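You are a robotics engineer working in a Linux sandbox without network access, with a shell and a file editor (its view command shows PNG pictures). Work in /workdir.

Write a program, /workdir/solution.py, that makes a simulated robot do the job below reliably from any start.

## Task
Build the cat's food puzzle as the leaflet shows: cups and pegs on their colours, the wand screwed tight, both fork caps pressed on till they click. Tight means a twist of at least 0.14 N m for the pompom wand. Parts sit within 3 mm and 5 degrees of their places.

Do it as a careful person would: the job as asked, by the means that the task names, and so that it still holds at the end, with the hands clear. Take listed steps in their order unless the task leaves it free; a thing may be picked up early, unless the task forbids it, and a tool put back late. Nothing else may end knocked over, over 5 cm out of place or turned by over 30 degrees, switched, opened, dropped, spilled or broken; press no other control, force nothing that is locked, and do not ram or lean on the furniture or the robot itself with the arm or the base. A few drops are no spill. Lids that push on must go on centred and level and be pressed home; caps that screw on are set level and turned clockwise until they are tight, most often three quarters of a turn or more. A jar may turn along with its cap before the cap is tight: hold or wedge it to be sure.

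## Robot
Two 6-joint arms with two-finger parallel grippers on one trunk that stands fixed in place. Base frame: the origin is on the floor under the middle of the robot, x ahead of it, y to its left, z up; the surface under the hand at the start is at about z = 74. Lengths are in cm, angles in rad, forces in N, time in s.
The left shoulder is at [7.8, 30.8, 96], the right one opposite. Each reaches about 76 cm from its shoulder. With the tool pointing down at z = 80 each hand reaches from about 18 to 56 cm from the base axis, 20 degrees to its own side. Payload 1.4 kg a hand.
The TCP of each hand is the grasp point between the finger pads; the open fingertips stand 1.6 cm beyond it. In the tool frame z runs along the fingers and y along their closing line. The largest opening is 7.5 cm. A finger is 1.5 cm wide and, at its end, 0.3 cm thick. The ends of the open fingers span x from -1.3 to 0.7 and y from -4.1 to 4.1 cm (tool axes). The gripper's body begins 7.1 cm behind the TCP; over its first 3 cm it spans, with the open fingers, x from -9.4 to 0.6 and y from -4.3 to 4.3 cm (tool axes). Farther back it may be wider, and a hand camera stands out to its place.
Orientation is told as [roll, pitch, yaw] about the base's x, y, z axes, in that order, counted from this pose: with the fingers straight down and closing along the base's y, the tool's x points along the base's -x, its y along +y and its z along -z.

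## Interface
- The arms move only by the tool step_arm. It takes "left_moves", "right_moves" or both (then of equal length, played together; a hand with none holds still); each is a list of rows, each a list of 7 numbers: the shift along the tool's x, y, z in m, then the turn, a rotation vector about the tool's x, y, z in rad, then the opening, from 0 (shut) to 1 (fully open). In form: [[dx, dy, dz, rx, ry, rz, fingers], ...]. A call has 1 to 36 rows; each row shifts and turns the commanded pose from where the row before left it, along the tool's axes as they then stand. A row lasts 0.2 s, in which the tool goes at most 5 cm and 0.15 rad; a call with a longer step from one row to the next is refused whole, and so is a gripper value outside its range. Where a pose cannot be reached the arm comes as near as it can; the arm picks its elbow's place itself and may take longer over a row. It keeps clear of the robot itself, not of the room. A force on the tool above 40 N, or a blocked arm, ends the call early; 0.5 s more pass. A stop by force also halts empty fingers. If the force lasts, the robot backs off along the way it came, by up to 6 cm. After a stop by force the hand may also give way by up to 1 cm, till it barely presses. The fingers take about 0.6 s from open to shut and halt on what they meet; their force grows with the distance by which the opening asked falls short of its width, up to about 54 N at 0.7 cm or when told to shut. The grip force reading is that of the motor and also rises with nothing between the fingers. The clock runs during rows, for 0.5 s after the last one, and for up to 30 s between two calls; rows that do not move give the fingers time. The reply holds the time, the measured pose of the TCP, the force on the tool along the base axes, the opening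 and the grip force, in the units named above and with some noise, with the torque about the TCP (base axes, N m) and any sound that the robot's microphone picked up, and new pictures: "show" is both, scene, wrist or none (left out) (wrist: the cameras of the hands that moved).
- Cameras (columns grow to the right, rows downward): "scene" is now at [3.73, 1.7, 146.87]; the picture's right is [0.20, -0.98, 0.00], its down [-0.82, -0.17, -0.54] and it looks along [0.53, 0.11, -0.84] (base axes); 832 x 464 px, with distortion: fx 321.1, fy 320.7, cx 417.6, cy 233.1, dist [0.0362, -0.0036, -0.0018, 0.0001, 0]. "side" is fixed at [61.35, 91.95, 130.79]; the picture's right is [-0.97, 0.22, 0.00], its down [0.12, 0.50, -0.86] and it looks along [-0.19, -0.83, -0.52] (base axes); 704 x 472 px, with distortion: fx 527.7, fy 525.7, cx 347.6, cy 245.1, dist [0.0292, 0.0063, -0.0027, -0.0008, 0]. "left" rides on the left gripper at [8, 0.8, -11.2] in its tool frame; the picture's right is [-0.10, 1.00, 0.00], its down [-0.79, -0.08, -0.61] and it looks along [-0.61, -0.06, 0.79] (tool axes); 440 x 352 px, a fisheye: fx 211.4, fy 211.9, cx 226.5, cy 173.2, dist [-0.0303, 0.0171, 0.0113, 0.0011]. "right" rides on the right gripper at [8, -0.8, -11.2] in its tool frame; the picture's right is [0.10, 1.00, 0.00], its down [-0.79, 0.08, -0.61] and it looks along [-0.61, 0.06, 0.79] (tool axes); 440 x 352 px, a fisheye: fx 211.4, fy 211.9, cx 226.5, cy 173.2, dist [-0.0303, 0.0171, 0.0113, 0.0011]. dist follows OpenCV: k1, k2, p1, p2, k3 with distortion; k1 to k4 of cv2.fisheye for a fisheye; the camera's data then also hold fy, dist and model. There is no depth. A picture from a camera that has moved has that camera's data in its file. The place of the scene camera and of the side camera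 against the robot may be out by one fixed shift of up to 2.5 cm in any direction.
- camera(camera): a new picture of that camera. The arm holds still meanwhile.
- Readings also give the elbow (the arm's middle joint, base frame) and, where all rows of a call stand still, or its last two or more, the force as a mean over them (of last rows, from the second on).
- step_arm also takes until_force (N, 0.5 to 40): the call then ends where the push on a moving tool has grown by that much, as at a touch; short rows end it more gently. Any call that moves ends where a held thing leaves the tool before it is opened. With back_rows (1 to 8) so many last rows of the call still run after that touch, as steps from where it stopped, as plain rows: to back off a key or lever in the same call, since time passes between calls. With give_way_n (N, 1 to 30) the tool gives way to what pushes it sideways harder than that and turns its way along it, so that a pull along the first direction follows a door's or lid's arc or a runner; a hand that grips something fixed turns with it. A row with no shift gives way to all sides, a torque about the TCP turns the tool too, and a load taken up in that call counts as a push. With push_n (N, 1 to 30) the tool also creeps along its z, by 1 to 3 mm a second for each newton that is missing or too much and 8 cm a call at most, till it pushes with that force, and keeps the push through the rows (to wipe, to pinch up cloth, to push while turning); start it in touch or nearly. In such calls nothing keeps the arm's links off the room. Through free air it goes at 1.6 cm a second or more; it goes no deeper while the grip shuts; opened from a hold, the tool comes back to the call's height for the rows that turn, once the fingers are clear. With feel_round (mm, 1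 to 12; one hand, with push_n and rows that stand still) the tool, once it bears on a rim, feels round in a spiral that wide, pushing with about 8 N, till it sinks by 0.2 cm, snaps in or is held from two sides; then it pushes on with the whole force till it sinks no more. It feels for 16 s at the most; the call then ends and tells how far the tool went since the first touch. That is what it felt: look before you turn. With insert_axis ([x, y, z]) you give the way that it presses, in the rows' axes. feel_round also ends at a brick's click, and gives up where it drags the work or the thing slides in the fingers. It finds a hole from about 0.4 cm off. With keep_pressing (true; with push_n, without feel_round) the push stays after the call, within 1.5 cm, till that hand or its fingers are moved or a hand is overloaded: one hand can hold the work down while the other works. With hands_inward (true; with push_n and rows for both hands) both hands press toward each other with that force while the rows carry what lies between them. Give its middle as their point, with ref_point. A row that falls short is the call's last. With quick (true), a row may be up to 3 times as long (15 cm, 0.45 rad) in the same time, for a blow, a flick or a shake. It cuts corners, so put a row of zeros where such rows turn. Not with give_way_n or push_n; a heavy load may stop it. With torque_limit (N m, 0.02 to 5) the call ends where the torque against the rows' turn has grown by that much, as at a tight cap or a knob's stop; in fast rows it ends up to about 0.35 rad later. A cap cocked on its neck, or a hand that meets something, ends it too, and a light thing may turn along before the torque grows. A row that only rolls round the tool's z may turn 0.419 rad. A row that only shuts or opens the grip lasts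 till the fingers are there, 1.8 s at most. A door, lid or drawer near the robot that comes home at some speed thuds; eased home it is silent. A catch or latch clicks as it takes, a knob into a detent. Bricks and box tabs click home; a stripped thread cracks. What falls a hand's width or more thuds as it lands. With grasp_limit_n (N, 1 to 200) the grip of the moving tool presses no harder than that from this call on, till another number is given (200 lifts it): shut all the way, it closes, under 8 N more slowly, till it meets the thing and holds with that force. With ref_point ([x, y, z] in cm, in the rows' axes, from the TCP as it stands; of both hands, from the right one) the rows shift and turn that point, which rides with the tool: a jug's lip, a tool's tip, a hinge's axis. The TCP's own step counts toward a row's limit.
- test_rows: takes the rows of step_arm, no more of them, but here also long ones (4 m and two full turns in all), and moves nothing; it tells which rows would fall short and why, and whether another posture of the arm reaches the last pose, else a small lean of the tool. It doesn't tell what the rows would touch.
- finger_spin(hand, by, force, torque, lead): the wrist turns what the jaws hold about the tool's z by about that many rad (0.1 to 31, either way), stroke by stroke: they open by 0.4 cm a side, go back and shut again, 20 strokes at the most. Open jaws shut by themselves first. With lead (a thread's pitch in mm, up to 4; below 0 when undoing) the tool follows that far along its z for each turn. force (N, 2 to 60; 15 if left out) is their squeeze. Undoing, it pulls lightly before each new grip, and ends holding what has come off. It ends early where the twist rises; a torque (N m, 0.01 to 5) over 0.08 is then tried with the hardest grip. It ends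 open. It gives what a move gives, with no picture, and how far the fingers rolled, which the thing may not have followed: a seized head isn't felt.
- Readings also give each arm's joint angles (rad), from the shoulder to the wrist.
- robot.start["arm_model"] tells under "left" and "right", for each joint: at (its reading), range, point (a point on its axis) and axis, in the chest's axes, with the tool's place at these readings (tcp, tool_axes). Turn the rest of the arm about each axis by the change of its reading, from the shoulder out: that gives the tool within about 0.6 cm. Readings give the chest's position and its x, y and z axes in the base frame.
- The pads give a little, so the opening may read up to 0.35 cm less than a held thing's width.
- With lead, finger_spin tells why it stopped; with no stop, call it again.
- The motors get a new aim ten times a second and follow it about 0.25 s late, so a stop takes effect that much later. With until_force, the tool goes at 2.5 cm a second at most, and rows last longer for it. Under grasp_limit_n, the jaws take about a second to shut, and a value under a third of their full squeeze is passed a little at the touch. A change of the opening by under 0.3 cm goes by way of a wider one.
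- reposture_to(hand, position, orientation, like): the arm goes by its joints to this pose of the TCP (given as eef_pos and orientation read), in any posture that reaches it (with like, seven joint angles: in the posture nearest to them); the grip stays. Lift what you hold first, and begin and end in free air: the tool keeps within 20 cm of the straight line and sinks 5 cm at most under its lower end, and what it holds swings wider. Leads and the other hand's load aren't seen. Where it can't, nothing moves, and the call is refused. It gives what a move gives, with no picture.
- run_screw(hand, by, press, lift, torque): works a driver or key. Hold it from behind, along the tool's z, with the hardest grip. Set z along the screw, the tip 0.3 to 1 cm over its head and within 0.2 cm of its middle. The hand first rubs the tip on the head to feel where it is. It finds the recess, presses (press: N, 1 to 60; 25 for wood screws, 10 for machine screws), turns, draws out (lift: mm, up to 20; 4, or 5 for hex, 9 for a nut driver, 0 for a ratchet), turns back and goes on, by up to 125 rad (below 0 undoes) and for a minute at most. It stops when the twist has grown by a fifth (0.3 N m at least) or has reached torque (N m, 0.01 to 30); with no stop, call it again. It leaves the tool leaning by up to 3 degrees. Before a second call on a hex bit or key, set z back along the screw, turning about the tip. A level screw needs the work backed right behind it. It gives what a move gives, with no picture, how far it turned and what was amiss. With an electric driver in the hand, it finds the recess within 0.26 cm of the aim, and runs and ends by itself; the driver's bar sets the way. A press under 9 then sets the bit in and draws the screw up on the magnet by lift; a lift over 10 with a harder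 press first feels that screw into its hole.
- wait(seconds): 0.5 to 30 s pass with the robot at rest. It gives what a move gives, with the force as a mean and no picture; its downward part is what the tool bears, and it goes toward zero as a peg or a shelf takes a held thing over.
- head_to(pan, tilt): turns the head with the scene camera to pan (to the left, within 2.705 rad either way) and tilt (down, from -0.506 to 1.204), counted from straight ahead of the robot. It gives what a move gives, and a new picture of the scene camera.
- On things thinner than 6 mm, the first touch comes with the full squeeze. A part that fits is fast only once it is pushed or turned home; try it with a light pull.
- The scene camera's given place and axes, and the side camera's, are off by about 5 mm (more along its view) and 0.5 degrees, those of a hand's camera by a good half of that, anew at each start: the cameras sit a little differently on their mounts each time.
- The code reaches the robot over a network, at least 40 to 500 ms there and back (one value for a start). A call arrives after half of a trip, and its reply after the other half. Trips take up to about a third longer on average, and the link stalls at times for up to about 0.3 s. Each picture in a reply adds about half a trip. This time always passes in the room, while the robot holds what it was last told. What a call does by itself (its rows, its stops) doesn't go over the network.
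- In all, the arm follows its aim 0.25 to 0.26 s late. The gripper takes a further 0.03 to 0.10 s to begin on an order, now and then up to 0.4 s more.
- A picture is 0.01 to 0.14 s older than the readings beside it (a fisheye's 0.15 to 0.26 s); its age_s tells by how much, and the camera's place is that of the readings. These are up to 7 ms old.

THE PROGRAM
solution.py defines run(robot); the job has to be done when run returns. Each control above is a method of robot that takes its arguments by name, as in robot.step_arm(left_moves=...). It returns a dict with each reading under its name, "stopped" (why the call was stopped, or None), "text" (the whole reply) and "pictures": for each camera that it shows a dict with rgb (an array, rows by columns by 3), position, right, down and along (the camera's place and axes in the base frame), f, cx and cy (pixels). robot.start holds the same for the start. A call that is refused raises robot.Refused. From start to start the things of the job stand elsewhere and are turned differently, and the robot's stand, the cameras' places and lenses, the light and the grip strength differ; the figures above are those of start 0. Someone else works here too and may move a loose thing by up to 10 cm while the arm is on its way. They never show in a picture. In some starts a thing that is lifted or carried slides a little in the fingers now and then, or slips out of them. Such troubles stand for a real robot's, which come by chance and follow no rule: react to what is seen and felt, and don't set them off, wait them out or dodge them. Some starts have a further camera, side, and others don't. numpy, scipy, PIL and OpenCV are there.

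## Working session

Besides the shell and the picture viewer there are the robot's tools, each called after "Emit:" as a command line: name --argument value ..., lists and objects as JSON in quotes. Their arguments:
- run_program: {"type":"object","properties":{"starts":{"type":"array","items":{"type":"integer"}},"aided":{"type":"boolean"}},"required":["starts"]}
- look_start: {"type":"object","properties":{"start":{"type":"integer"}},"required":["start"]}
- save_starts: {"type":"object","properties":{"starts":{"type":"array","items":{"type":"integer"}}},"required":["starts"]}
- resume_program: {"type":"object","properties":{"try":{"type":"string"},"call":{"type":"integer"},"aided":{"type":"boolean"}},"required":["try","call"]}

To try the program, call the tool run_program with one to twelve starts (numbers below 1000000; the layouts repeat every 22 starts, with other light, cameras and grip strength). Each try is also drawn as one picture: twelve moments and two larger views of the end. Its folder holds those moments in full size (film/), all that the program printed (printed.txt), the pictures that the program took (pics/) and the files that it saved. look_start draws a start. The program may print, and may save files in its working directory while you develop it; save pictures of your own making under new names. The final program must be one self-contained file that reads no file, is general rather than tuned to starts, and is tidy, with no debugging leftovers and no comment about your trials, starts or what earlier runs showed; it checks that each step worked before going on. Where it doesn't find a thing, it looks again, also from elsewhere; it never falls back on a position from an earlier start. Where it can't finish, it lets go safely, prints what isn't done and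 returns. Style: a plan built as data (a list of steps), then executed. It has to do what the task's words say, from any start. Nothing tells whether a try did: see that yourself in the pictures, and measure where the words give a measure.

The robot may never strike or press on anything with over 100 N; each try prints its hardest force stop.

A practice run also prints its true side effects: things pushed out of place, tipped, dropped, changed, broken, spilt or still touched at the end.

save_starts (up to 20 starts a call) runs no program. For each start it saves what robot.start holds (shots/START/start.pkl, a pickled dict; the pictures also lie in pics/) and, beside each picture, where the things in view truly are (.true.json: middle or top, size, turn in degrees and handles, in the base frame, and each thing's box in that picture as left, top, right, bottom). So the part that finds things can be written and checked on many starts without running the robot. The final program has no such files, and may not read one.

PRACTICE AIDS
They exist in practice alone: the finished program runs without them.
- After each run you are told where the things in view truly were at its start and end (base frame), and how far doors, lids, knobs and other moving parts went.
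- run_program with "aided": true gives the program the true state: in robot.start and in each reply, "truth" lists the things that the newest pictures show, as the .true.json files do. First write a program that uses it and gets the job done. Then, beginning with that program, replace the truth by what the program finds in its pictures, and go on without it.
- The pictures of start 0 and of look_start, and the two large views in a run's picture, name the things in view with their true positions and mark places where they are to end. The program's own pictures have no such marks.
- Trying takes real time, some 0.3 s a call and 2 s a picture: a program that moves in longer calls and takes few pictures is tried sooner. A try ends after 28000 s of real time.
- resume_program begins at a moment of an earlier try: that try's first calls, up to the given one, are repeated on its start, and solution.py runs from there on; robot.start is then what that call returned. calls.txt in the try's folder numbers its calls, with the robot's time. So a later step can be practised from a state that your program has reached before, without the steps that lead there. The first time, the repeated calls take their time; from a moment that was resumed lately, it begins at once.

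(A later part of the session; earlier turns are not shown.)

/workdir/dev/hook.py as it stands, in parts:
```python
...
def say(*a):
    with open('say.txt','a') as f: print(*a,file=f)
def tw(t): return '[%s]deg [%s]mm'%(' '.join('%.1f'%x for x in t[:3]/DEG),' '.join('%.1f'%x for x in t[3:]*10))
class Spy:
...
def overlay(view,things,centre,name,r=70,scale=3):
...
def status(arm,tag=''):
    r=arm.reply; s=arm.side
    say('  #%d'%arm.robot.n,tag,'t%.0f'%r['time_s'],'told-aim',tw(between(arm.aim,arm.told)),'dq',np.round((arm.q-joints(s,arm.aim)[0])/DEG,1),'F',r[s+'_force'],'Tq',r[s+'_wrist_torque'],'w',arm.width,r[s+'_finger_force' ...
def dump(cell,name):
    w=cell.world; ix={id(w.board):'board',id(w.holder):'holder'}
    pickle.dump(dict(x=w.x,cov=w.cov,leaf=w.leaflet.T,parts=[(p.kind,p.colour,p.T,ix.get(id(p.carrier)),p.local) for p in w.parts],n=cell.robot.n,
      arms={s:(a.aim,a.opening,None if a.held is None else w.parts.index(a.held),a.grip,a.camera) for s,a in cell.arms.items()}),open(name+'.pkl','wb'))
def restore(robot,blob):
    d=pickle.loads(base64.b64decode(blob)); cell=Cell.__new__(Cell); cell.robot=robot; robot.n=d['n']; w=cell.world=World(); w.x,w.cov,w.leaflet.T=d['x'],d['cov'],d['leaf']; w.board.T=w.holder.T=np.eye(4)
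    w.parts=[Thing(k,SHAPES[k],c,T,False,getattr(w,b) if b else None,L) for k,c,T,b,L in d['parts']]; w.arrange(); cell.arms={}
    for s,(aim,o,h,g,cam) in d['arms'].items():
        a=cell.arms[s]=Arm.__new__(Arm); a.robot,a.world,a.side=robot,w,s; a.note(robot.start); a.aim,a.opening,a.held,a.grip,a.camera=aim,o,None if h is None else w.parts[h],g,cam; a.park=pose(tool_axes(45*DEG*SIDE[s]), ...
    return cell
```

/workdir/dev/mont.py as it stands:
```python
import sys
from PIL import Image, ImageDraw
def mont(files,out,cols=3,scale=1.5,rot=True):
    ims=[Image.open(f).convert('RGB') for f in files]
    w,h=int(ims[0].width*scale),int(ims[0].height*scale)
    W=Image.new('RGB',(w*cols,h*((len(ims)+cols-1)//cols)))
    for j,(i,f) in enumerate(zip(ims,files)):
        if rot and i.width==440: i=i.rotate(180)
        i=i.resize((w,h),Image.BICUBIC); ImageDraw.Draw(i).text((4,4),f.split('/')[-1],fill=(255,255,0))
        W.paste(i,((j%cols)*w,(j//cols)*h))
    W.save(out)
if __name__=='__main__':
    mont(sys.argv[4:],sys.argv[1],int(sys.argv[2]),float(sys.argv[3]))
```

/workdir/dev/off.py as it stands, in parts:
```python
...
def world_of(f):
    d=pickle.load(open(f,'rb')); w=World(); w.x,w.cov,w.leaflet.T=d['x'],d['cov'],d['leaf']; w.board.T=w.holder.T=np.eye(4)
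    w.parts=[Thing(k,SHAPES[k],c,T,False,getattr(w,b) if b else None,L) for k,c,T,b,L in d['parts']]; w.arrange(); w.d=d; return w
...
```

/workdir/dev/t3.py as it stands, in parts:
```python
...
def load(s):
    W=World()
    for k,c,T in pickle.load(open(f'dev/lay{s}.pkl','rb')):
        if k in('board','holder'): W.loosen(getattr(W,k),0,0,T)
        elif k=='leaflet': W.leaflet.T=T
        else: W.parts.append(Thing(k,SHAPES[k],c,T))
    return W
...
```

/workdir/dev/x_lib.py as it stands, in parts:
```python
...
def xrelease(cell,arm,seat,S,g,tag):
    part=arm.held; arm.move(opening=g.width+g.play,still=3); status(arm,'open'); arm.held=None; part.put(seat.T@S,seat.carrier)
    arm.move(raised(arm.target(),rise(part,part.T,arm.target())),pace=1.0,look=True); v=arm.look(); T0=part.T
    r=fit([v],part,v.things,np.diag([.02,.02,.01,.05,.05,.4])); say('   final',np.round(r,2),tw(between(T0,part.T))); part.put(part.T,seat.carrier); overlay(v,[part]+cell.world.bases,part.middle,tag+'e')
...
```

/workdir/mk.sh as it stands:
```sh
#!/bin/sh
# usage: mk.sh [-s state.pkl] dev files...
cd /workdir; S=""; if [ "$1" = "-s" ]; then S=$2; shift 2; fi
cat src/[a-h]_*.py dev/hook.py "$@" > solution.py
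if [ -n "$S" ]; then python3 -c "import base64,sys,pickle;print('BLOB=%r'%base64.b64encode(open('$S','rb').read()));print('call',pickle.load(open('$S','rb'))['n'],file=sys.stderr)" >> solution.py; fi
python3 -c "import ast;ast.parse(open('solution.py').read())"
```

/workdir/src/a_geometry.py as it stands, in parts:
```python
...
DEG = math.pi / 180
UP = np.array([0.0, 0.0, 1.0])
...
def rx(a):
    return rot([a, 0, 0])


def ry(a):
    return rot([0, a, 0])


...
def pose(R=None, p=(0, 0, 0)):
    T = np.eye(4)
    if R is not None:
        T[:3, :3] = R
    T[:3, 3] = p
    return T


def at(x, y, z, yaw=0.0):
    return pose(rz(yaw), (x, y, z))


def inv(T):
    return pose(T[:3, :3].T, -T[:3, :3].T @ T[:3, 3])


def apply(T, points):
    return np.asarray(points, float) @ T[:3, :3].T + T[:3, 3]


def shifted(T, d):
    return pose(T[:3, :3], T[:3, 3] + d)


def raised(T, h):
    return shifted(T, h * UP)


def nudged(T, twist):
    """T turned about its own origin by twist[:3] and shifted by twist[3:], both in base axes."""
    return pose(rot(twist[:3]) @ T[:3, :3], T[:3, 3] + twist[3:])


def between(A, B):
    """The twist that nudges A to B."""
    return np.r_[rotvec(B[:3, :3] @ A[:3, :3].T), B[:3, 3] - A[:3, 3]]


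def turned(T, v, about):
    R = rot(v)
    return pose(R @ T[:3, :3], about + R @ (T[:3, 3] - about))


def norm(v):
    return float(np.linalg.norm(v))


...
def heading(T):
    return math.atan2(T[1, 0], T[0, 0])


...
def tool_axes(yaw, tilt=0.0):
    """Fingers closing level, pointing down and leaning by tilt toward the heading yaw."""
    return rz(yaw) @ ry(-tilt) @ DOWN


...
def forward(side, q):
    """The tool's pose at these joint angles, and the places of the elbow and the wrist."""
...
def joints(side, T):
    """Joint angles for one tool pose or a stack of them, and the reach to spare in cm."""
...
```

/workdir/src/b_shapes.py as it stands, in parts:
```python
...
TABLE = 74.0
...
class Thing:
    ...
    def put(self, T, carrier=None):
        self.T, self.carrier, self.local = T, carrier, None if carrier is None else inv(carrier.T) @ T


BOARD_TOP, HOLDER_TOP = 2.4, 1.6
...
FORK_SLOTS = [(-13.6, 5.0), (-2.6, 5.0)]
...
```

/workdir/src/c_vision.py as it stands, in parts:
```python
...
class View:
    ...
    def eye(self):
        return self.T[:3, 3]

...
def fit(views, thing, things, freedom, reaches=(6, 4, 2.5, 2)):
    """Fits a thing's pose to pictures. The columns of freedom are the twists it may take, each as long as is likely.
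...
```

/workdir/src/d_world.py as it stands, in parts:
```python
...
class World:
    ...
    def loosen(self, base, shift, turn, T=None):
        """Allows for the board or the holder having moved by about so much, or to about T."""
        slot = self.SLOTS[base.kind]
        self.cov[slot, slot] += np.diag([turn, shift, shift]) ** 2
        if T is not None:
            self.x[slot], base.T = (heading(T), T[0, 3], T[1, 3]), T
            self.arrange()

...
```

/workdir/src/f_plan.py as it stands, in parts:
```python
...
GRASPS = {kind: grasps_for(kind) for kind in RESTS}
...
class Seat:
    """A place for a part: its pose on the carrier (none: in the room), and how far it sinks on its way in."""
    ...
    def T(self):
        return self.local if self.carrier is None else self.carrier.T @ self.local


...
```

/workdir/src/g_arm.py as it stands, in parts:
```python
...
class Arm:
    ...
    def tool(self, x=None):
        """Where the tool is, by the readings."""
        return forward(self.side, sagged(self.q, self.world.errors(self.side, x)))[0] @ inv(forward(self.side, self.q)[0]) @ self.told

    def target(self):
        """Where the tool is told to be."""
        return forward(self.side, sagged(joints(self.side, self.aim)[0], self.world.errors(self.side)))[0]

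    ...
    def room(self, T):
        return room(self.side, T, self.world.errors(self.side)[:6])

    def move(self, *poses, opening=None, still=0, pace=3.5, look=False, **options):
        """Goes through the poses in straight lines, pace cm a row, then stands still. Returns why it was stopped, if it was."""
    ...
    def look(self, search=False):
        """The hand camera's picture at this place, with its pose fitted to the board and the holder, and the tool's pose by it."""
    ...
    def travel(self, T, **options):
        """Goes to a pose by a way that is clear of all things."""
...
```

View /workdir/v/a.png

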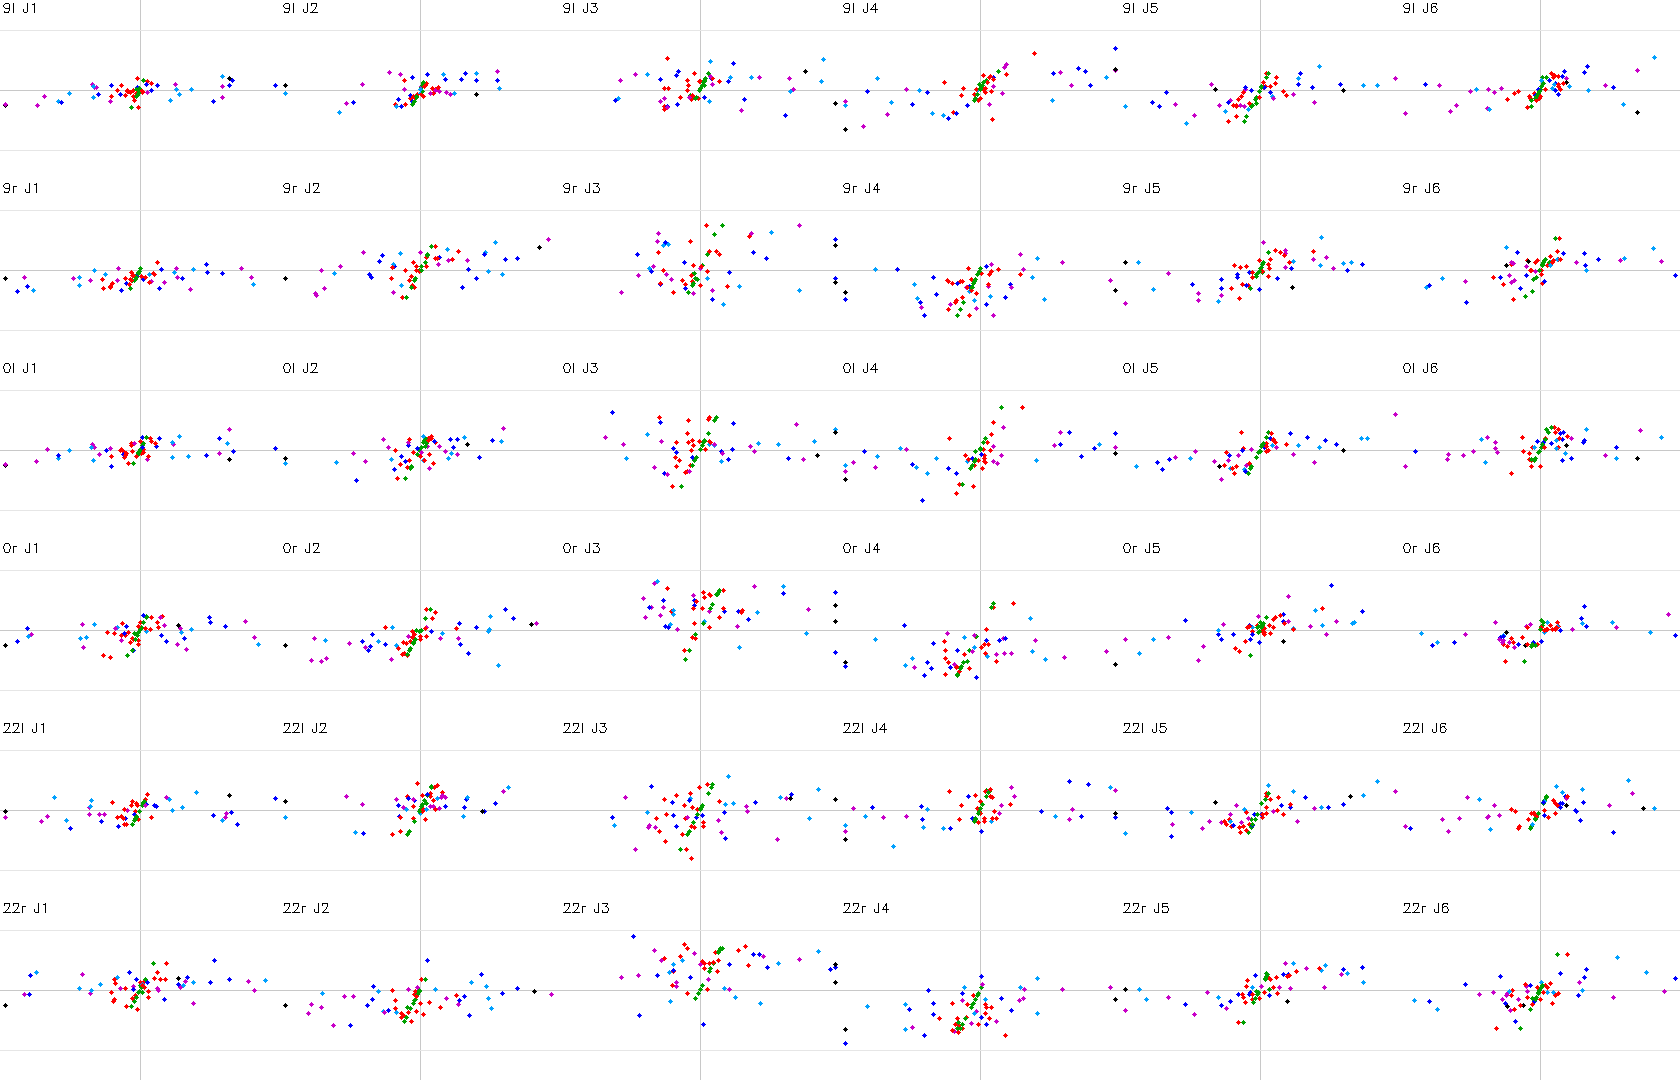

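```bash
cd /workdir && python3 - <<'EOF'
exec(open('dev/base2.py').read())
np.set_printoptions(precision=2)
for s in (9,0,22):
    log=pickle.load(open(f'runs/018_start{s}/log.pkl','rb'))
    for side in('left','right'):
        L=[l for l in log if l[0]==side]
        E=np.array([between(forward(side,l[2])[0],forward(side,l[3])[0]) for l in L])*[57.3,57.3,57.3,10,10,10]
        print(s,side,len(L))
        for i in range(0,len(L),23): print('   mean',E[i+1:i+23].mean(0),'sd',E[i+1:i+23].std(0))
        if s==9 and side=='left':
            for a,b,e in list(zip(L,L[1:],E[1:]))[:22]: print('   %-6s'%b[1],'daim',(b[2]-a[2])/DEG,'lag',(b[2]-b[3])/DEG,e[3:],'dt %.1f'%(b[4]-a[4]),b[5])
EOF
```

```text
9 left 69
   mean [ 0.09 -0.01 -0.04  0.28  0.16  0.13] sd [0.21 0.16 0.17 0.63 0.5  0.73]
   mean [ 0.07 -0.05 -0.01  0.41  0.01 -0.06] sd [0.19 0.21 0.14 0.57 0.69 0.93]
   mean [ 0.19 -0.11  0.02  0.26  0.01  0.04] sd [0.23 0.17 0.17 0.5  0.62 0.43]
   big    daim [ 0.55  1.31  0.53 -2.09  1.45  0.71] lag [-0.01  0.17  0.2  -0.23  0.09  0.11] [-0.09 -0.2   1.98] dt 0.9 [-1.2, 2.0, -0.6]
   small  daim [-0.32  0.35  0.22  0.18  0.02  0.33] lag [-0.04  0.01  0.19 -0.17  0.05  0.21] [ 0.01 -0.31  0.86] dt 0.9 [-0.3, -0.4, 1.0]
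   still  daim [ 0. -0.  0. -0.  0.  0.] lag [-0.04  0.01  0.19 -0.17  0.05  0.21] [ 0.01 -0.31  0.86] dt 1.4 [-0.2, -0.3, 0.1]
   slow   daim [-1.41 -1.92 -1.52  2.87 -1.4  -1.51] lag [ 0.04  0.09 -0.18  0.29 -0.27  0.02] [ 0.84  0.74 -0.24] dt 2.1 [1.4, -1.2, 1.2]
   small  daim [-0.47 -0.15  0.   -0.17  0.78  0.6 ] lag [-0.03 -0.07 -0.12  0.24  0.11  0.22] [ 0.25 -0.51 -0.95] dt 0.8 [0.2, -0.6, 0.1]
   big2   daim [-2.69 -2.61  0.49 -1.47 -0.5   0.21] lag [-0.2  -0.38  0.48 -0.43 -0.33  0.03] [ 0.06 -0.43 -0.33] dt 1.6 [0.3, 0.2, 0.3]
   big    daim [ 7.73  1.24 -0.32  3.94  0.69  0.71] lag [ 0.08  0.17 -0.13  0.31 -0.04  0.23] [1.05 0.3  0.5 ] dt 1.4 [-0.2, -0.6, -0.4]
   small  daim [-0.31 -0.99  0.1   0.07 -0.74 -0.41] lag [-0.   -0.24  0.14 -0.03 -0.26 -0.07] [ 0.77  0.36 -0.87] dt 0.9 [2.1, -2.6, 0.1]
   still  daim [-0.  0. -0.  0. -0. -0.] lag [-0.   -0.24  0.08  0.08 -0.26 -0.07] [ 0.97  0.23 -1.12] dt 1.5 [0.8, 0.2, -0.9]
   slow   daim [-3.2   1.26  0.35 -3.18 -0.24 -1.46] lag [-0.1  -0.08  0.09 -0.4  -0.27 -0.04] [-1.16  0.7  -0.15] dt 2.4 [-0.9, 0.3, -0.1]
   small  daim [ 0.36  0.53  0.19 -0.49  0.44 -0.3 ] lag [ 0.14 -0.06  0.28 -0.38  0.05 -0.11] [-0.01  0.81  0.85] dt 0.8 [-0.3, 0.3, -0.6]
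   big2   daim [ 1.17 -0.74  1.43  0.31 -2.49  0.61] lag [-0.07 -0.28  0.22 -0.02 -0.55  0.1 ] [ 1.33  0.64 -0.82] dt 1.6 [1.7, -0.7, -0.4]
   big    daim [-1.32  2.15 -3.03 -1.74  2.32 -0.24] lag [-0.07  0.15 -0.18 -0.04  0.05 -0.09] [-1.15 -0.19  0.15] dt 1.0 [1.0, -0.9, 0.0]
   small  daim [ 0.14  0.46 -0.99  0.15  0.73 -0.18] lag [-0.05  0.04  0.03  0.   -0.02 -0.27] [-0.08 -0.48  0.39] dt 0.8 [-1.9, 0.4, -1.1]
   still  daim [ 0. -0.  0. -0. -0.  0.] lag [-0.05  0.04  0.03  0.   -0.02 -0.27] [-0.08 -0.48  0.39] dt 1.4 [0.0, 0.7, -0.2]
   slow   daim [-1.53  0.31  2.97  3.05 -1.61 -1.45] lag [ 0.09 -0.05  0.19  0.08  0.09  0.01] [ 1.21 -0.23  0.47] dt 3.0 [1.1, -1.0, 0.3]
   small  daim [-0.07 -0.27  0.47  0.12 -0.98 -0.72] lag [-0.03 -0.15  0.14 -0.04 -0.26 -0.02] [ 0.6   0.27 -0.33] dt 0.9 [-1.7, 0.9, -0.4]
   big2   daim [ 2.78  0.15 -1.9  -1.55  2.24  3.84] lag [ 0.22 -0.05  0.25 -0.39  0.38  0.55] [-0.06  0.98  0.74] dt 1.6 [0.1, -0.5, -0.9]
   big    daim [-0.01 -0.68  0.87 -0.41  0.98 -4.35] lag [ 0.1  -0.16  0.44 -0.4   0.27  0.09] [ 0.17 -0.16  0.87] dt 1.0 [-0.7, 1.8, 0.3]
   small  daim [-0.08  0.02 -0.86  0.2  -0.39  0.52] lag [ 0.01 -0.14  0.15 -0.08 -0.12  0.1 ] [ 0.51  0.31 -0.2 ] dt 0.8 [-0.2, 0.5, -0.9]
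   still  daim [-0. -0.  0.  0. -0. -0.] lag [ 0.01 -0.14  0.15 -0.08 -0.12  0.21] [ 0.55  0.38 -0.19] dt 1.4 [-0.9, -0.5, -1.2]
   slow   daim [-1.52  0.64  2.96  0.83 -2.7   0.66] lag [ 0.04 -0.01  0.02 -0.06 -0.24  0.18] [ 0.37  1.06 -0.02] dt 2.6 [0.3, -0.4, 0.1]
9 right 69
   mean [-0.07  0.09  0.16 -1.4   0.17  0.18] sd [0.16 0.21 0.23 0.55 0.71 0.69]
   mean [-0.01  0.24  0.13 -1.81  0.39 -0.09] sd [0.19 0.13 0.24 0.56 0.76 1.11]
   mean [-0.07  0.3   0.29  0.15  0.12  1.21] sd [0.25 0.18 0.16 0.62 0.7  0.59]
0 left 69
   mean [ 0.13  0.15 -0.06 -0.11  0.59  0.12] sd [0.18 0.13 0.15 0.54 0.59 1.02]
   mean [ 0.13  0.01 -0.07  0.11  0.35 -0.48] sd [0.16 0.22 0.16 0.96 0.93 1.11]
   mean [ 0.11 -0.    0.03  0.05 -0.11 -0.12] sd [0.21 0.18 0.17 0.52 0.71 0.51]
0 right 69
   mean [ 0.02  0.13 -0.04 -0.31 -0.07  0.48] sd [0.15 0.16 0.16 0.82 0.82 0.68]
   mean [-0.    0.27  0.01 -0.2   0.11 -0.35] sd [0.22 0.17 0.26 0.65 0.84 1.19]
   mean [-0.01  0.29  0.08  0.46  0.51  1.02] sd [0.19 0.2  0.12 0.76 0.78 0.6 ]
22 left 69
   mean [ 0.1   0.02 -0.02 -0.33  0.3  -0.42] sd [0.18 0.16 0.18 1.18 0.72 0.77]
   mean [ 0.06 -0.01 -0.01 -0.1   0.07  0.04] sd [0.14 0.16 0.16 0.96 1.03 1.09]
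   mean [ 0.11 -0.12  0.01  0.08 -0.2   0.34] sd [0.21 0.16 0.19 0.41 0.46 0.95]
22 right 69
   mean [ 0.05  0.05 -0.03  0.79 -0.59  0.12] sd [0.18 0.13 0.15 0.97 0.79 0.88]
   mean [ 0.08  0.25 -0.15  0.11 -0.33  0.09] sd [0.16 0.18 0.24 0.82 0.77 1.45]
   mean [ 0.05  0.3   0.01  0.42 -0.02  0.99] sd [0.23 0.2  0.16 0.62 0.92 0.69]
```

```bash
cd /workdir && grep '#' runs/017_start9/say.txt | cut -c1-150; python3 - <<'EOF'
exec(open('dev/off.py').read())
W=world_of('runs/013_start9/hover3.pkl'); aim=W.d['arms']['left'][0]; print(aim, joints('left',aim)[0]/DEG, math.degrees(math.acos(-aim[2,2])))
EOF
tail -14 runs/017_start9/calls.txt | cut -c1-200
```

```text
  #183 grip t586 told-aim [-0.0 -0.2 0.3]deg [1.7 1.7 2.2]mm dq [-0.2  0.  -0.5  0.3  0.2  0. ] F [0.0, 0.3, -0.2] Tq [-0.01, 0.01, 0.0] w 4.12 51.7 
  #184 h0 t589 told-aim [-0.3 -1.0 0.1]deg [5.0 -0.9 3.9]mm dq [-0.1 -0.  -0.3 -0.6  0.3 -0.2] F [0.8, -1.0, -0.1] Tq [0.04, 0.0, -0.01] w 4.12 51.7 
  #185 h1 t592 told-aim [-0.7 -1.6 0.1]deg [7.0 -2.4 7.8]mm dq [-0.1 -0.4 -0.4 -0.9  0.3 -0.2] F [1.0, -0.9, 3.7] Tq [0.2, 0.15, -0.04] w 4.12 51.7 
  #186 h2 t594 told-aim [-0.3 -1.6 0.1]deg [6.4 -0.3 7.6]mm dq [-0.2 -0.5 -0.3 -0.7  0.5 -0.3] F [-2.3, 1.7, 4.1] Tq [0.13, 0.04, 0.01] w 4.12 51.4 
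  #187 h3 t596 told-aim [-0.2 -1.8 0.2]deg [7.0 0.7 8.4]mm dq [-0.3 -0.7 -0.2 -0.7  0.7 -0.5] F [-0.9, 1.5, 5.4] Tq [0.14, 0.03, 0.01] w 4.12 51.7 
  #188 h4 t602 told-aim [-0.5 -2.0 0.0]deg [7.7 0.2 8.5]mm dq [-0.2 -0.9  0.3 -1.3  0.7 -0.4] F [-1.8, 1.0, 5.6] Tq [0.08, -0.02, 0.01] w 4.12 51.1 
  #189 h5 t607 told-aim [-0.7 -2.4 -0.1]deg [7.2 -1.2 8.3]mm dq [-0.1 -1.4  1.  -2.   0.7 -0.3] F [-0.7, 1.1, 6.8] Tq [0.04, 0.0, -0.02] w 4.12 50.6 
  #190 h6 t609 told-aim [-1.0 -2.8 0.1]deg [9.5 -3.0 9.6]mm dq [-0.1 -1.2  0.4 -2.3  0.7 -0.3] F [1.6, -1.2, 10.4] Tq [0.08, 0.06, 0.02] w 4.12 51.4 
  #191 down t611 told-aim [-1.1 -2.9 0.2]deg [10.6 -2.7 11.8]mm dq [-0.1 -1.3  0.2 -2.   0.7 -0.3] F [-0.4, 0.6, 10.2] Tq [0.16, 0.04, -0.02] w 4.12 5
  #192 down t613 told-aim [-1.2 -3.2 0.0]deg [10.4 -2.8 14.0]mm dq [-0.1 -1.7  0.5 -2.1  0.7 -0.3] F [0.1, -0.3, 12.9] Tq [0.19, 0.06, 0.0] w 4.12 51.
  #193 down t614 told-aim [-1.2 -3.2 0.0]deg [11.0 -2.4 16.3]mm dq [-0.2 -1.7 -0.2 -1.5  0.7 -0.3] F [-0.2, 0.5, 17.0] Tq [0.23, 0.08, -0.02] w 4.12 5
  #194 down t615 told-aim [-1.2 -3.3 0.0]deg [11.3 -2.4 18.3]mm dq [-0.1 -2.  -0.1 -1.4  0.8 -0.3] F [-0.9, 0.8, 21.0] Tq [0.31, 0.08, 0.01] w 4.12 51
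  #195 down t617 told-aim [-1.1 -3.3 0.0]deg [11.4 -2.1 20.2]mm dq [-0.2 -2.1 -0.1 -1.2  1.  -0.5] F [-2.0, 0.2, 23.7] Tq [0.33, 0.12, 0.02] w 4.12 51
  #196 down t618 told-aim [-1.0 -3.3 -0.1]deg [10.5 -2.1 21.5]mm dq [-0.1 -2.3 -0.3 -0.7  1.  -0.5] F [-1.9, 0.4, 25.4] Tq [0.35, 0.15, 0.04] w 4.12 5
[[-0.945  0.187  0.268 48.61 ]
 [ 0.174  0.982 -0.072  0.157]
 [-0.277 -0.021 -0.961 84.847]
 [ 0.     0.     0.     1.   ]] [34.816 57.948 47.695 59.145 95.421 23.468] 16.12758838308841
184 589.4 s step_arm
185 591.8 s step_arm
186 594.1 s step_arm
187 596.4 s step_arm
188 601.7 s step_arm
189 607.0 s step_arm
190 609.3 s step_arm
191 611.2 s step_arm
192 612.6 s step_arm
193 614.0 s step_arm
194 615.4 s step_arm
195 616.8 s step_arm
196 618.2 s step_arm
197 619.5 s step_arm
```

```bash
cd /workdir; cat > dev/x7.py <<'EOF'
def run(robot):
    cell=restore(Spy(robot),BLOB); W=cell.world; B=BOARD_TOP
    try:
        arm=cell.arms['left']; part=arm.held; seat=Seat(at(*FORK_SLOTS[1],B-1.2+7.4),W.board,1.2); g=GRASPS['cap'][0]
        S=min([np.eye(4),at(0,0,0,math.pi)],key=lambda S:norm(between(seat.T@S,part.T)[:3]))
        fork=min([p for p in W.parts if p.kind=='fork'],key=lambda p:norm(p.T[:3,3]-seat.T[:3,3]))
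        F=seat.T@S; Rf=F[:3,:3]
        now=lambda:arm.tool()@arm.grip
        def rep(tag):
            r=arm.reply; say('  ',tag,'cap',tw(between(np.eye(4),inv(F)@now())),'lag',np.round((arm.target()@arm.grip-now())[:3,3]@Rf*10,1),'F',np.round(np.array(r['left_force'])@Rf,1),r['stopped'] or '',*[l for l in r['text'].split('\n') if 'click' in l or 'sound' in l])
        def see(tag):
            v=arm.look(); say('     seen',tw(between(np.eye(4),inv(seat.T@S)@part.T)),v.counts); overlay(v,[part,fork]+W.bases,part.T[:3,3],tag,r=55,scale=4)
        def settle(P,tol=.07):
            arm.move(P@inv(arm.grip),pace=1)
            for k in range(5):
                e=between(now(),P)
                if norm(e[3:5])<tol and abs(e[5])<.15: break
                arm.move(nudged(arm.target()@arm.grip,e*.8)@inv(arm.grip),pace=1)
            rep('settled %d'%k)
        def by(d,**k): arm.move(shifted(arm.target(),Rf@d),pace=.25,**k)
        arm.move(raised(arm.target(),0.5),still=3,grasp_limit_n=200,look=True); see('0')
        def P(su,sv,a,du,dv,dz):
            c=np.array([su*.56,sv*1.87,0]); k=np.array([su*(.5+du),sv*(1.8+dv),dz])
            R=ry(su*a*12*DEG)@rx(-sv*a*6*DEG)
            return F@pose(R,k-R@c)
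        for n,(su,sv,du,dv) in enumerate([(-1,1,.4,.4),(-1,-1,.6,.25),(-1,1,.25,.6)]):
            say('HOOK',su,sv,du,dv)
            settle(P(su,sv,1,du,dv,.25)); lag0=(arm.target()@arm.grip-now())[:3,3]@Rf
            lag=lambda:(arm.target()@arm.grip-now())[:3,3]@Rf-lag0
            for k in range(6):
                by([0,0,-.2]); rep('down')
                if lag()[2]<-.25: break
            see('%da'%n)
            for k in range(6):
                l=lag(); go=[-su*.35*(-su*l[0]<.7),-sv*.3*(-sv*l[1]<.5),np.clip(-.3-l[2],-.25,.25)]
                if not go[0] and not go[1]: break
                by(go); rep('drag')
            see('%db'%n)
            A=arm.target()@arm.grip; c=apply(A,[su*.56,sv*1.87,0]); arm.move(raised(turned(A,between(P(su,sv,1,0,0,0),F)[:3],c),-.15)@inv(arm.grip),pace=1); rep('level')
            A=arm.target()@arm.grip; arm.move(pose(A[:3,:3],[*(F[:3,3]+Rf@lag0)[:2],A[2,3]-.15])@inv(arm.grip),pace=.3,look=True); rep('centre'); see('%dc'%n)
            dump(cell,'hooked%d'%n)
            arm.move(arm.tool(),pace=.5); arm.move(raised(arm.target(),1.8),pace=.4); rep('lift')
    except Exception: say(traceback.format_exc())
EOF
./mk.sh -s runs/013_start9/hover3.pkl dev/x_lib.py dev/x7.py
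```

```text
call 182
```

Emit:
resume_program --try "013_start9" --call 182

```text
start 9: the program ran to its end; ended at 661 s after 59 calls; force stops 0; side effects: cb hood1 is still touched; picture: runs/019_start9/film.png
truly, at the start (base frame, cm): puzzle board middle [47.0, 5.7, 75.6], turned 170.0 degrees; treat cup middle [21.9, 22.3, 75.5], turned -97.0 degrees; cup lid middle [53.5, 24.8, 75.5], turned 125.0 degrees; treat cup middle [22.2, 36.0, 75.5], turned -3.0 degrees; cup lid middle [51.1, 40.5, 75.5], turned 34.0 degrees; treat cup middle [43.4, 31.3, 75.5], turned 55.0 degrees; cup lid middle [74.1, 36.0, 75.5], turned -109.0 degrees; wavy fence middle [44.0, -12.9, 76.6], turned -99.0 degrees; wavy fence middle [43.3, -16.8, 76.6], turned -99.0 degrees; wavy fence middle [42.7, -20.8, 76.6], turned -99.0 degrees; tall peg middle [56.4, -17.2, 77.9], turned -99.0 degrees; tall peg middle [52.4, -14.2, 77.9], turned -99.0 degrees; tall peg middle [50.9, -23.3, 77.9], turned -99.0 degrees; short peg middle [32.6, -28.3, 74.8], turned -103.0 degrees; short peg middle [59.9, -43.0, 76.2], turned -89.0 degrees; drum fork middle [41.9, -25.7, 78.1], turned -99.0 degrees
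truly, at the end (base frame, cm): puzzle board middle [47.0, 5.7, 75.6], turned 170.0 degrees; treat cup middle [21.9, 22.3, 75.5], turned -97.0 degrees; cup lid middle [53.5, 24.8, 75.5], turned 125.0 degrees; treat cup middle [22.2, 36.0, 75.5], turned -3.0 degrees; cup lid middle [51.1, 40.5, 75.5], turned 34.0 degrees; treat cup middle [43.4, 31.3, 75.5], turned 55.0 degrees; cup lid middle [74.1, 36.0, 75.5], turned -109.0 degrees; wavy fence middle [44.0, -12.9, 76.6], turned -99.0 degrees; wavy fence middle [43.3, -16.8, 76.6], turned -99.0 degrees; wavy fence middle [42.7, -20.8, 76.6], turned -99.0 degrees; tall peg middle [56.4, -17.2, 77.9], turned -99.0 degrees; tall peg middle [52.4, -14.2, 77.9], turned -99.0 degrees; tall peg middle [50.9, -23.3, 77.9], turned -99.0 degrees; short peg middle [32.6, -28.3, 74.8], turned -103.0 degrees; short peg middle [59.9, -43.0, 76.2], turned -89.0 degrees; drum fork middle [49.4, 0.0, 81.5], turned -9.0 degrees
```

```bash
cd /workdir && cat runs/019_start9/say.txt | cut -c1-200; python3 dev/mont.py v/m.png 5 0.8 runs/019_start9/o_*.jpg
```

```text
     seen [0.2 -0.3 0.1]deg [0.9 -0.9 12.4]mm [(201, 209), (155, 157)]
HOOK -1 1 0.4 0.4
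   settled 4 cap [-6.2 -12.7 -0.7]deg [-1.2 3.0 6.6]mm lag [-14.4   1.8  -9. ] F [ 3.3 -0.2  2. ] 
   down cap [-6.1 -12.6 -0.7]deg [-1.1 2.9 6.1]mm lag [-14.4   1.9 -10.5] F [2.  0.7 4.1] 
   down cap [-6.1 -12.6 -0.7]deg [-0.8 3.0 5.3]mm lag [-14.8   1.8 -11.7] F [1.8 0.2 4.9] 
     seen [-6.1 -12.9 -0.7]deg [0.9 2.7 6.6]mm [(239, 254), (134, 137)]
   drag cap [-5.9 -12.2 -0.8]deg [0.3 1.9 2.5]mm lag [-12.1  -0.3  -9. ] F [-0.5  0.3  4.2] 
   drag cap [-5.6 -11.8 -0.4]deg [1.8 0.9 1.9]mm lag [-10.1  -2.3 -11. ] F [-1.   1.3  5.9] 
   drag cap [-5.0 -11.6 -0.4]deg [4.5 0.0 1.0]mm lag [ -9.3  -4.4 -11.1] F [-2.6  2.5  8.8] 
   drag cap [-5.0 -11.8 -0.2]deg [8.7 -0.4 0.7]mm lag [-10.   -4.  -11.6] F [-3.4  1.9  9.5] 
   drag cap [-4.8 -11.4 -0.2]deg [9.9 0.0 0.2]mm lag [ -7.7  -4.4 -11.5] F [-3.   1.3 10.6] 
   drag cap [-4.6 -11.1 -0.3]deg [11.0 0.9 -0.3]mm lag [ -5.3  -5.3 -11.5] F [-3.4  1.9 14.8] 
     seen [-4.6 -11.4 -0.4]deg [12.3 0.7 2.1]mm [(214, 227), (119, 120)]
   level cap [0.5 1.1 -0.1]deg [10.5 -1.6 -2.5]mm lag [ -4.3  -2.9 -13.7] F [-2.2  1.2 11.9] 
   centre cap [-0.8 -2.0 0.1]deg [4.5 -1.2 -1.9]mm lag [-18.8   3.  -15.8] F [ 1.6 -0.8 15.3] 
     seen [-1.0 -2.4 0.3]deg [7.1 -0.5 0.9]mm [(206, 216), (138, 142)]
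   lift cap [-0.8 -2.1 0.4]deg [5.7 1.6 17.4]mm lag [-1.2 -2.6 -1.1] F [-0.4  0.2 -0.8] 
HOOK -1 -1 0.6 0.25
   settled 2 cap [6.0 -12.4 0.8]deg [-5.7 -1.8 6.2]mm lag [ 0.  -2.6 -2.2] F [-1.4  1.2 -1.1] 
   down cap [6.0 -12.4 0.8]deg [-6.2 -2.1 5.1]mm lag [ 0.6 -2.4 -3.1] F [1.  0.3 0.4] 
   down cap [6.0 -12.5 0.8]deg [-5.1 -2.1 3.0]mm lag [-0.5 -2.3 -3. ] F [ 1.5 -1.3  0.4] 
   down cap [5.8 -12.5 0.8]deg [-5.1 -2.8 1.7]mm lag [-0.6 -1.7 -3.8] F [ 1.2 -0.2  0.5] 
   down cap [5.8 -12.6 0.8]deg [-4.9 -2.9 -0.4]mm lag [-0.7 -1.5 -3.7] F [ 0.2 -0.1  1.1] 
   down cap [5.9 -12.9 0.9]deg [-3.3 -2.4 -0.9]mm lag [-2.4 -2.  -5.1] F [-0.5  0.6  2.9] 
     seen [6.1 -13.2 1.1]deg [-1.7 -1.6 -0.9]mm [(226, 248), (119, 120)]
   drag cap [6.2 -13.2 1.1]deg [0.1 0.2 -1.1]mm lag [-2.1 -1.6 -5.1] F [-2.2 -0.9  2.4] 
   drag cap [5.9 -13.1 1.2]deg [3.3 2.4 -1.0]mm lag [-1.8 -0.9 -5.3] F [-2.  -0.1  4. ] 
   drag cap [5.5 -12.3 0.7]deg [3.8 4.1 -2.7]mm lag [ 1.1  0.4 -3.5] F [-1.9 -0.9  1.3] 
   drag cap [4.9 -11.8 0.4]deg [5.7 4.8 -3.8]mm lag [ 2.7  2.7 -4.1] F [-4.  -1.2  3.9] 
   drag cap [5.1 -11.4 0.3]deg [7.2 4.5 -4.4]mm lag [ 4.7  3.  -4.6] F [-4.6 -0.8  5.1] 
   drag cap [4.9 -10.9 0.1]deg [8.0 4.5 -5.1]mm lag [ 7.5  3.  -4.5] F [-4.9 -1.7  7.2] 
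     seen [4.8 -10.9 -0.2]deg [7.1 1.6 -4.3]mm [(221, 246), (124, 124)]
   level cap [-0.9 1.3 0.1]deg [7.4 5.2 -7.2]mm lag [ 8.6  2.3 -7. ] F [-6.2 -0.3  6.8] 
   centre cap [-0.2 -1.0 -0.1]deg [2.4 -0.0 -6.8]mm lag [-2.3 -2.6 -8.9] F [0.6 0.  8.1] 
     seen [-0.3 -1.1 -0.0]deg [3.2 0.8 -5.7]mm [(215, 225), (142, 143)]
   lift cap [-0.3 -0.9 -0.3]deg [2.0 1.9 11.5]mm lag [ 0.4 -1.9 -0.2] F [-1.1 -0.1 -1.2] 
HOOK -1 1 0.25 0.6
   settled 4 cap [-6.1 -12.6 -0.8]deg [-0.6 4.7 7.1]mm lag [ -9.3  -1.1 -12.4] F [-1.2  0.5 11.5] 
   down cap [-6.1 -12.7 -0.8]deg [-0.4 4.7 6.5]mm lag [ -9.5  -1.2 -13.8] F [-1.7  0.1 13.7] 
   down cap [-6.2 -12.8 -0.8]deg [0.1 5.1 6.0]mm lag [-10.   -1.5 -15.3] F [-3.8  1.6 15. ] 
     seen [-6.2 -13.1 -0.7]deg [2.0 4.7 8.4]mm [(237, 257), (132, 136)]
   drag cap [-6.1 -12.5 -0.6]deg [1.4 3.0 6.0]mm lag [ -7.6  -2.5 -15.1] F [-4.4  1.6 15.7] 
   drag cap [-5.7 -12.0 -0.6]deg [2.8 2.1 5.8]mm lag [ -5.5  -4.7 -15.2] F [-5.4  1.7 16.9] 
   drag cap [-5.2 -11.5 -0.6]deg [4.4 0.5 5.6]mm lag [ -3.6  -6.  -15.1] F [-7.4  3.1 17.8] 
   drag cap [-4.7 -11.0 -0.6]deg [6.0 -0.5 5.1]mm lag [ -1.7  -8.  -14.9] F [-5.6  2.4 18.4] 
     seen [-4.7 -11.4 -0.5]deg [8.1 0.7 8.3]mm [(211, 227), (127, 129)]
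   level cap [0.4 0.2 0.8]deg [9.6 -4.4 4.5]mm lag [ -4.8  -4.1 -18.8] F [-5.5  2.6 20.3] 
   centre cap [-0.8 -2.1 0.8]deg [6.1 -2.5 4.6]mm lag [-15.4   1.4 -20.4] F [-3.1  0.4 19.9] 
     seen [-1.0 -2.5 0.7]deg [7.1 -4.4 8.0]mm [(196, 210), (141, 144)]
   lift cap [-0.8 -2.0 0.9]deg [5.4 0.6 22.0]mm lag [ 0.7 -3.2  0.8] F [-0.1  0.4 -2.2] 
```

View /workdir/v/m.png

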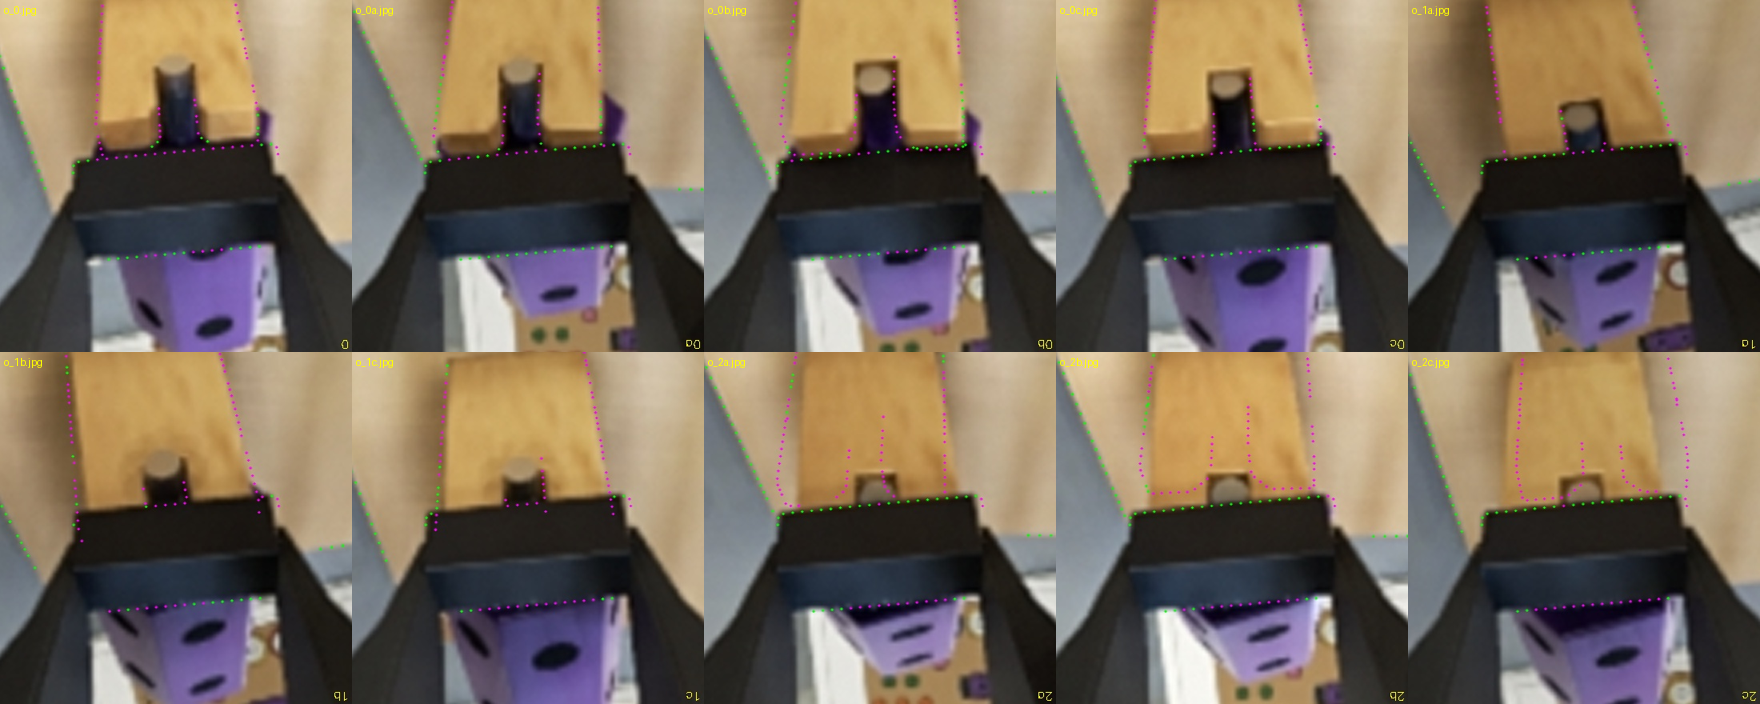

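```bash
cd /workdir
cat > dev/x9.py <<'EOF'
def run(robot):
    cell=restore(Spy(robot),BLOB); W=cell.world; B=BOARD_TOP
    try:
        arm=cell.arms['left']; part=arm.held; seat=Seat(at(*FORK_SLOTS[1],B-1.2+6.8),W.board,1.2); g=GRASPS['cap'][0]
        S=min([np.eye(4),at(0,0,0,math.pi)],key=lambda S:norm(between(seat.T@S,part.T)[:3]))
        def settle(P,tol=.07):
            arm.move(P,pace=1)
            for k in range(4):
                e=between(arm.tool(),P)
                if norm(e[3:5])<tol and abs(e[5])<.15: break
                arm.move(nudged(arm.target(),e*.8),pace=1)
        arm.move(arm.tool(),pace=.5); xrelease(cell,arm,seat,S,g,'r'); C=part.T
        R=tool_axes(heading(C)+(0 if C[0,0]>0 else math.pi),15*DEG); top=apply(C,[0,0,1.4]); P=pose(R,top-R@[0.3,0,1.6])
        arm.move(raised(P,1.5),opening=0,still=2,look=True); v=arm.look(); overlay(v,[part]+W.bases,top,'p0',r=55,scale=4); settle(raised(P,.3))
        for k in range(14):
            F=np.array(arm.reply['left_force']); d=np.clip(F*.1,-.3,.3)*(abs(F)>1.5); d[2]=-.25
            arm.move(shifted(arm.target(),d),pace=.15,still=2); status(arm,'press'); say('    tip',tw(between(P,arm.tool())))
            if arm.reply['left_force'][2]>30: break
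        arm.move(look=True); v=arm.look(); say('    seen',tw(between(P,v.tool)))
        arm.move(raised(P,3),pace=.7,look=True); v=arm.look(); T0=part.T
        r=fit([v],part,v.things,np.diag([.03,.03,.02,.15,.15,.4])); say('   final',np.round(r,2),tw(between(np.eye(4),inv(W.board.T@at(*FORK_SLOTS[1],B-1.2+7.4)@S)@part.T))); part.put(part.T,W.board); overlay(v,[part]+W.bases,part.middle,'p1',r=55,scale=4)
        dump(cell,'capped')
        G=W.board.T@pose(tool_axes(math.pi,10*DEG),(-0.2,-9.6,B+.65)); say(arm.room(G))
        arm.travel(raised(G,3),opening=3.6,look=True); arm.look(); settle(raised(G,1.5)); arm.move(raised(arm.target(),-1.5),pace=.5); status(arm,'at'); arm.move(opening=0,still=1,look=True); status(arm,'shut')
        v=arm.look(); overlay(v,W.bases,G[:3,3],'q0',r=100,scale=2); B0=W.board.T; K=inv(arm.tool())@B0
        for k in range(4):
            arm.move(shifted(arm.target(),[-2.2,0,0]),pace=.5); status(arm,'drag')
        for k in range(3):
            arm.move(turned(arm.target(),UP*5*DEG,(arm.tool()@K)[:3,3]),pace=.5); status(arm,'turn')
        arm.move(arm.tool(),pace=.5); arm.move(opening=3.6,still=2); T=arm.tool()@K; say('by hand',T[:3,3],heading(T)/DEG)
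        W.loosen(W.board,1,.1,at(*T[:2,3],TABLE,heading(T))); arm.move(raised(arm.target(),5),look=True); v=arm.look(search=True); say('seen',W.board.T[:3,3],heading(W.board.T)/DEG,v.counts); overlay(v,W.bases,arm.tool()[:3,3],'q1',r=100,scale=2)
    except Exception: say(traceback.format_exc())
EOF
./mk.sh -s runs/019_start9/hooked1.pkl dev/x_lib.py dev/x9.py
```

```text
call 221
```

Emit:
resume_program --try "019_start9" --call 221

```text
start 9: the program ran to its end; ended at 700 s after 40 calls; force stops 0; side effects: none; picture: runs/020_start9/film.png
truly, at the start (base frame, cm): puzzle board middle [47.0, 5.7, 75.6], turned 170.0 degrees; treat cup middle [21.9, 22.3, 75.5], turned -97.0 degrees; cup lid middle [53.5, 24.8, 75.5], turned 125.0 degrees; treat cup middle [22.2, 36.0, 75.5], turned -3.0 degrees; cup lid middle [51.1, 40.5, 75.5], turned 34.0 degrees; treat cup middle [43.4, 31.3, 75.5], turned 55.0 degrees; cup lid middle [74.1, 36.0, 75.5], turned -109.0 degrees; wavy fence middle [44.0, -12.9, 76.6], turned -99.0 degrees; wavy fence middle [43.3, -16.8, 76.6], turned -99.0 degrees; wavy fence middle [42.7, -20.8, 76.6], turned -99.0 degrees; tall peg middle [56.4, -17.2, 77.9], turned -99.0 degrees; tall peg middle [52.4, -14.2, 77.9], turned -99.0 degrees; tall peg middle [50.9, -23.3, 77.9], turned -99.0 degrees; short peg middle [32.6, -28.3, 74.8], turned -103.0 degrees; short peg middle [59.9, -43.0, 76.2], turned -89.0 degrees; drum fork middle [41.9, -25.7, 78.1], turned -99.0 degrees
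truly, at the end (base frame, cm): puzzle board middle [43.2, 4.2, 75.6], turned -178.0 degrees; treat cup middle [21.9, 22.3, 75.5], turned -97.0 degrees; cup lid middle [53.5, 24.8, 75.5], turned 125.0 degrees; treat cup middle [22.2, 36.0, 75.5], turned -3.0 degrees; cup lid middle [51.1, 40.5, 75.5], turned 34.0 degrees; treat cup middle [43.4, 31.3, 75.5], turned 55.0 degrees; cup lid middle [74.1, 36.0, 75.5], turned -109.0 degrees; wavy fence middle [44.0, -12.9, 76.6], turned -99.0 degrees; wavy fence middle [43.3, -16.8, 76.6], turned -99.0 degrees; wavy fence middle [42.7, -20.8, 76.6], turned -99.0 degrees; tall peg middle [56.4, -17.2, 77.9], turned -99.0 degrees; tall peg middle [52.4, -14.2, 77.9], turned -99.0 degrees; tall peg middle [50.9, -23.3, 77.9], turned -99.0 degrees; short peg middle [32.6, -28.3, 74.8], turned -103.0 degrees; short peg middle [59.9, -43.0, 76.2], turned -89.0 degrees; drum fork middle [45.9, -0.7, 78.9], turned 3.0 degrees
```

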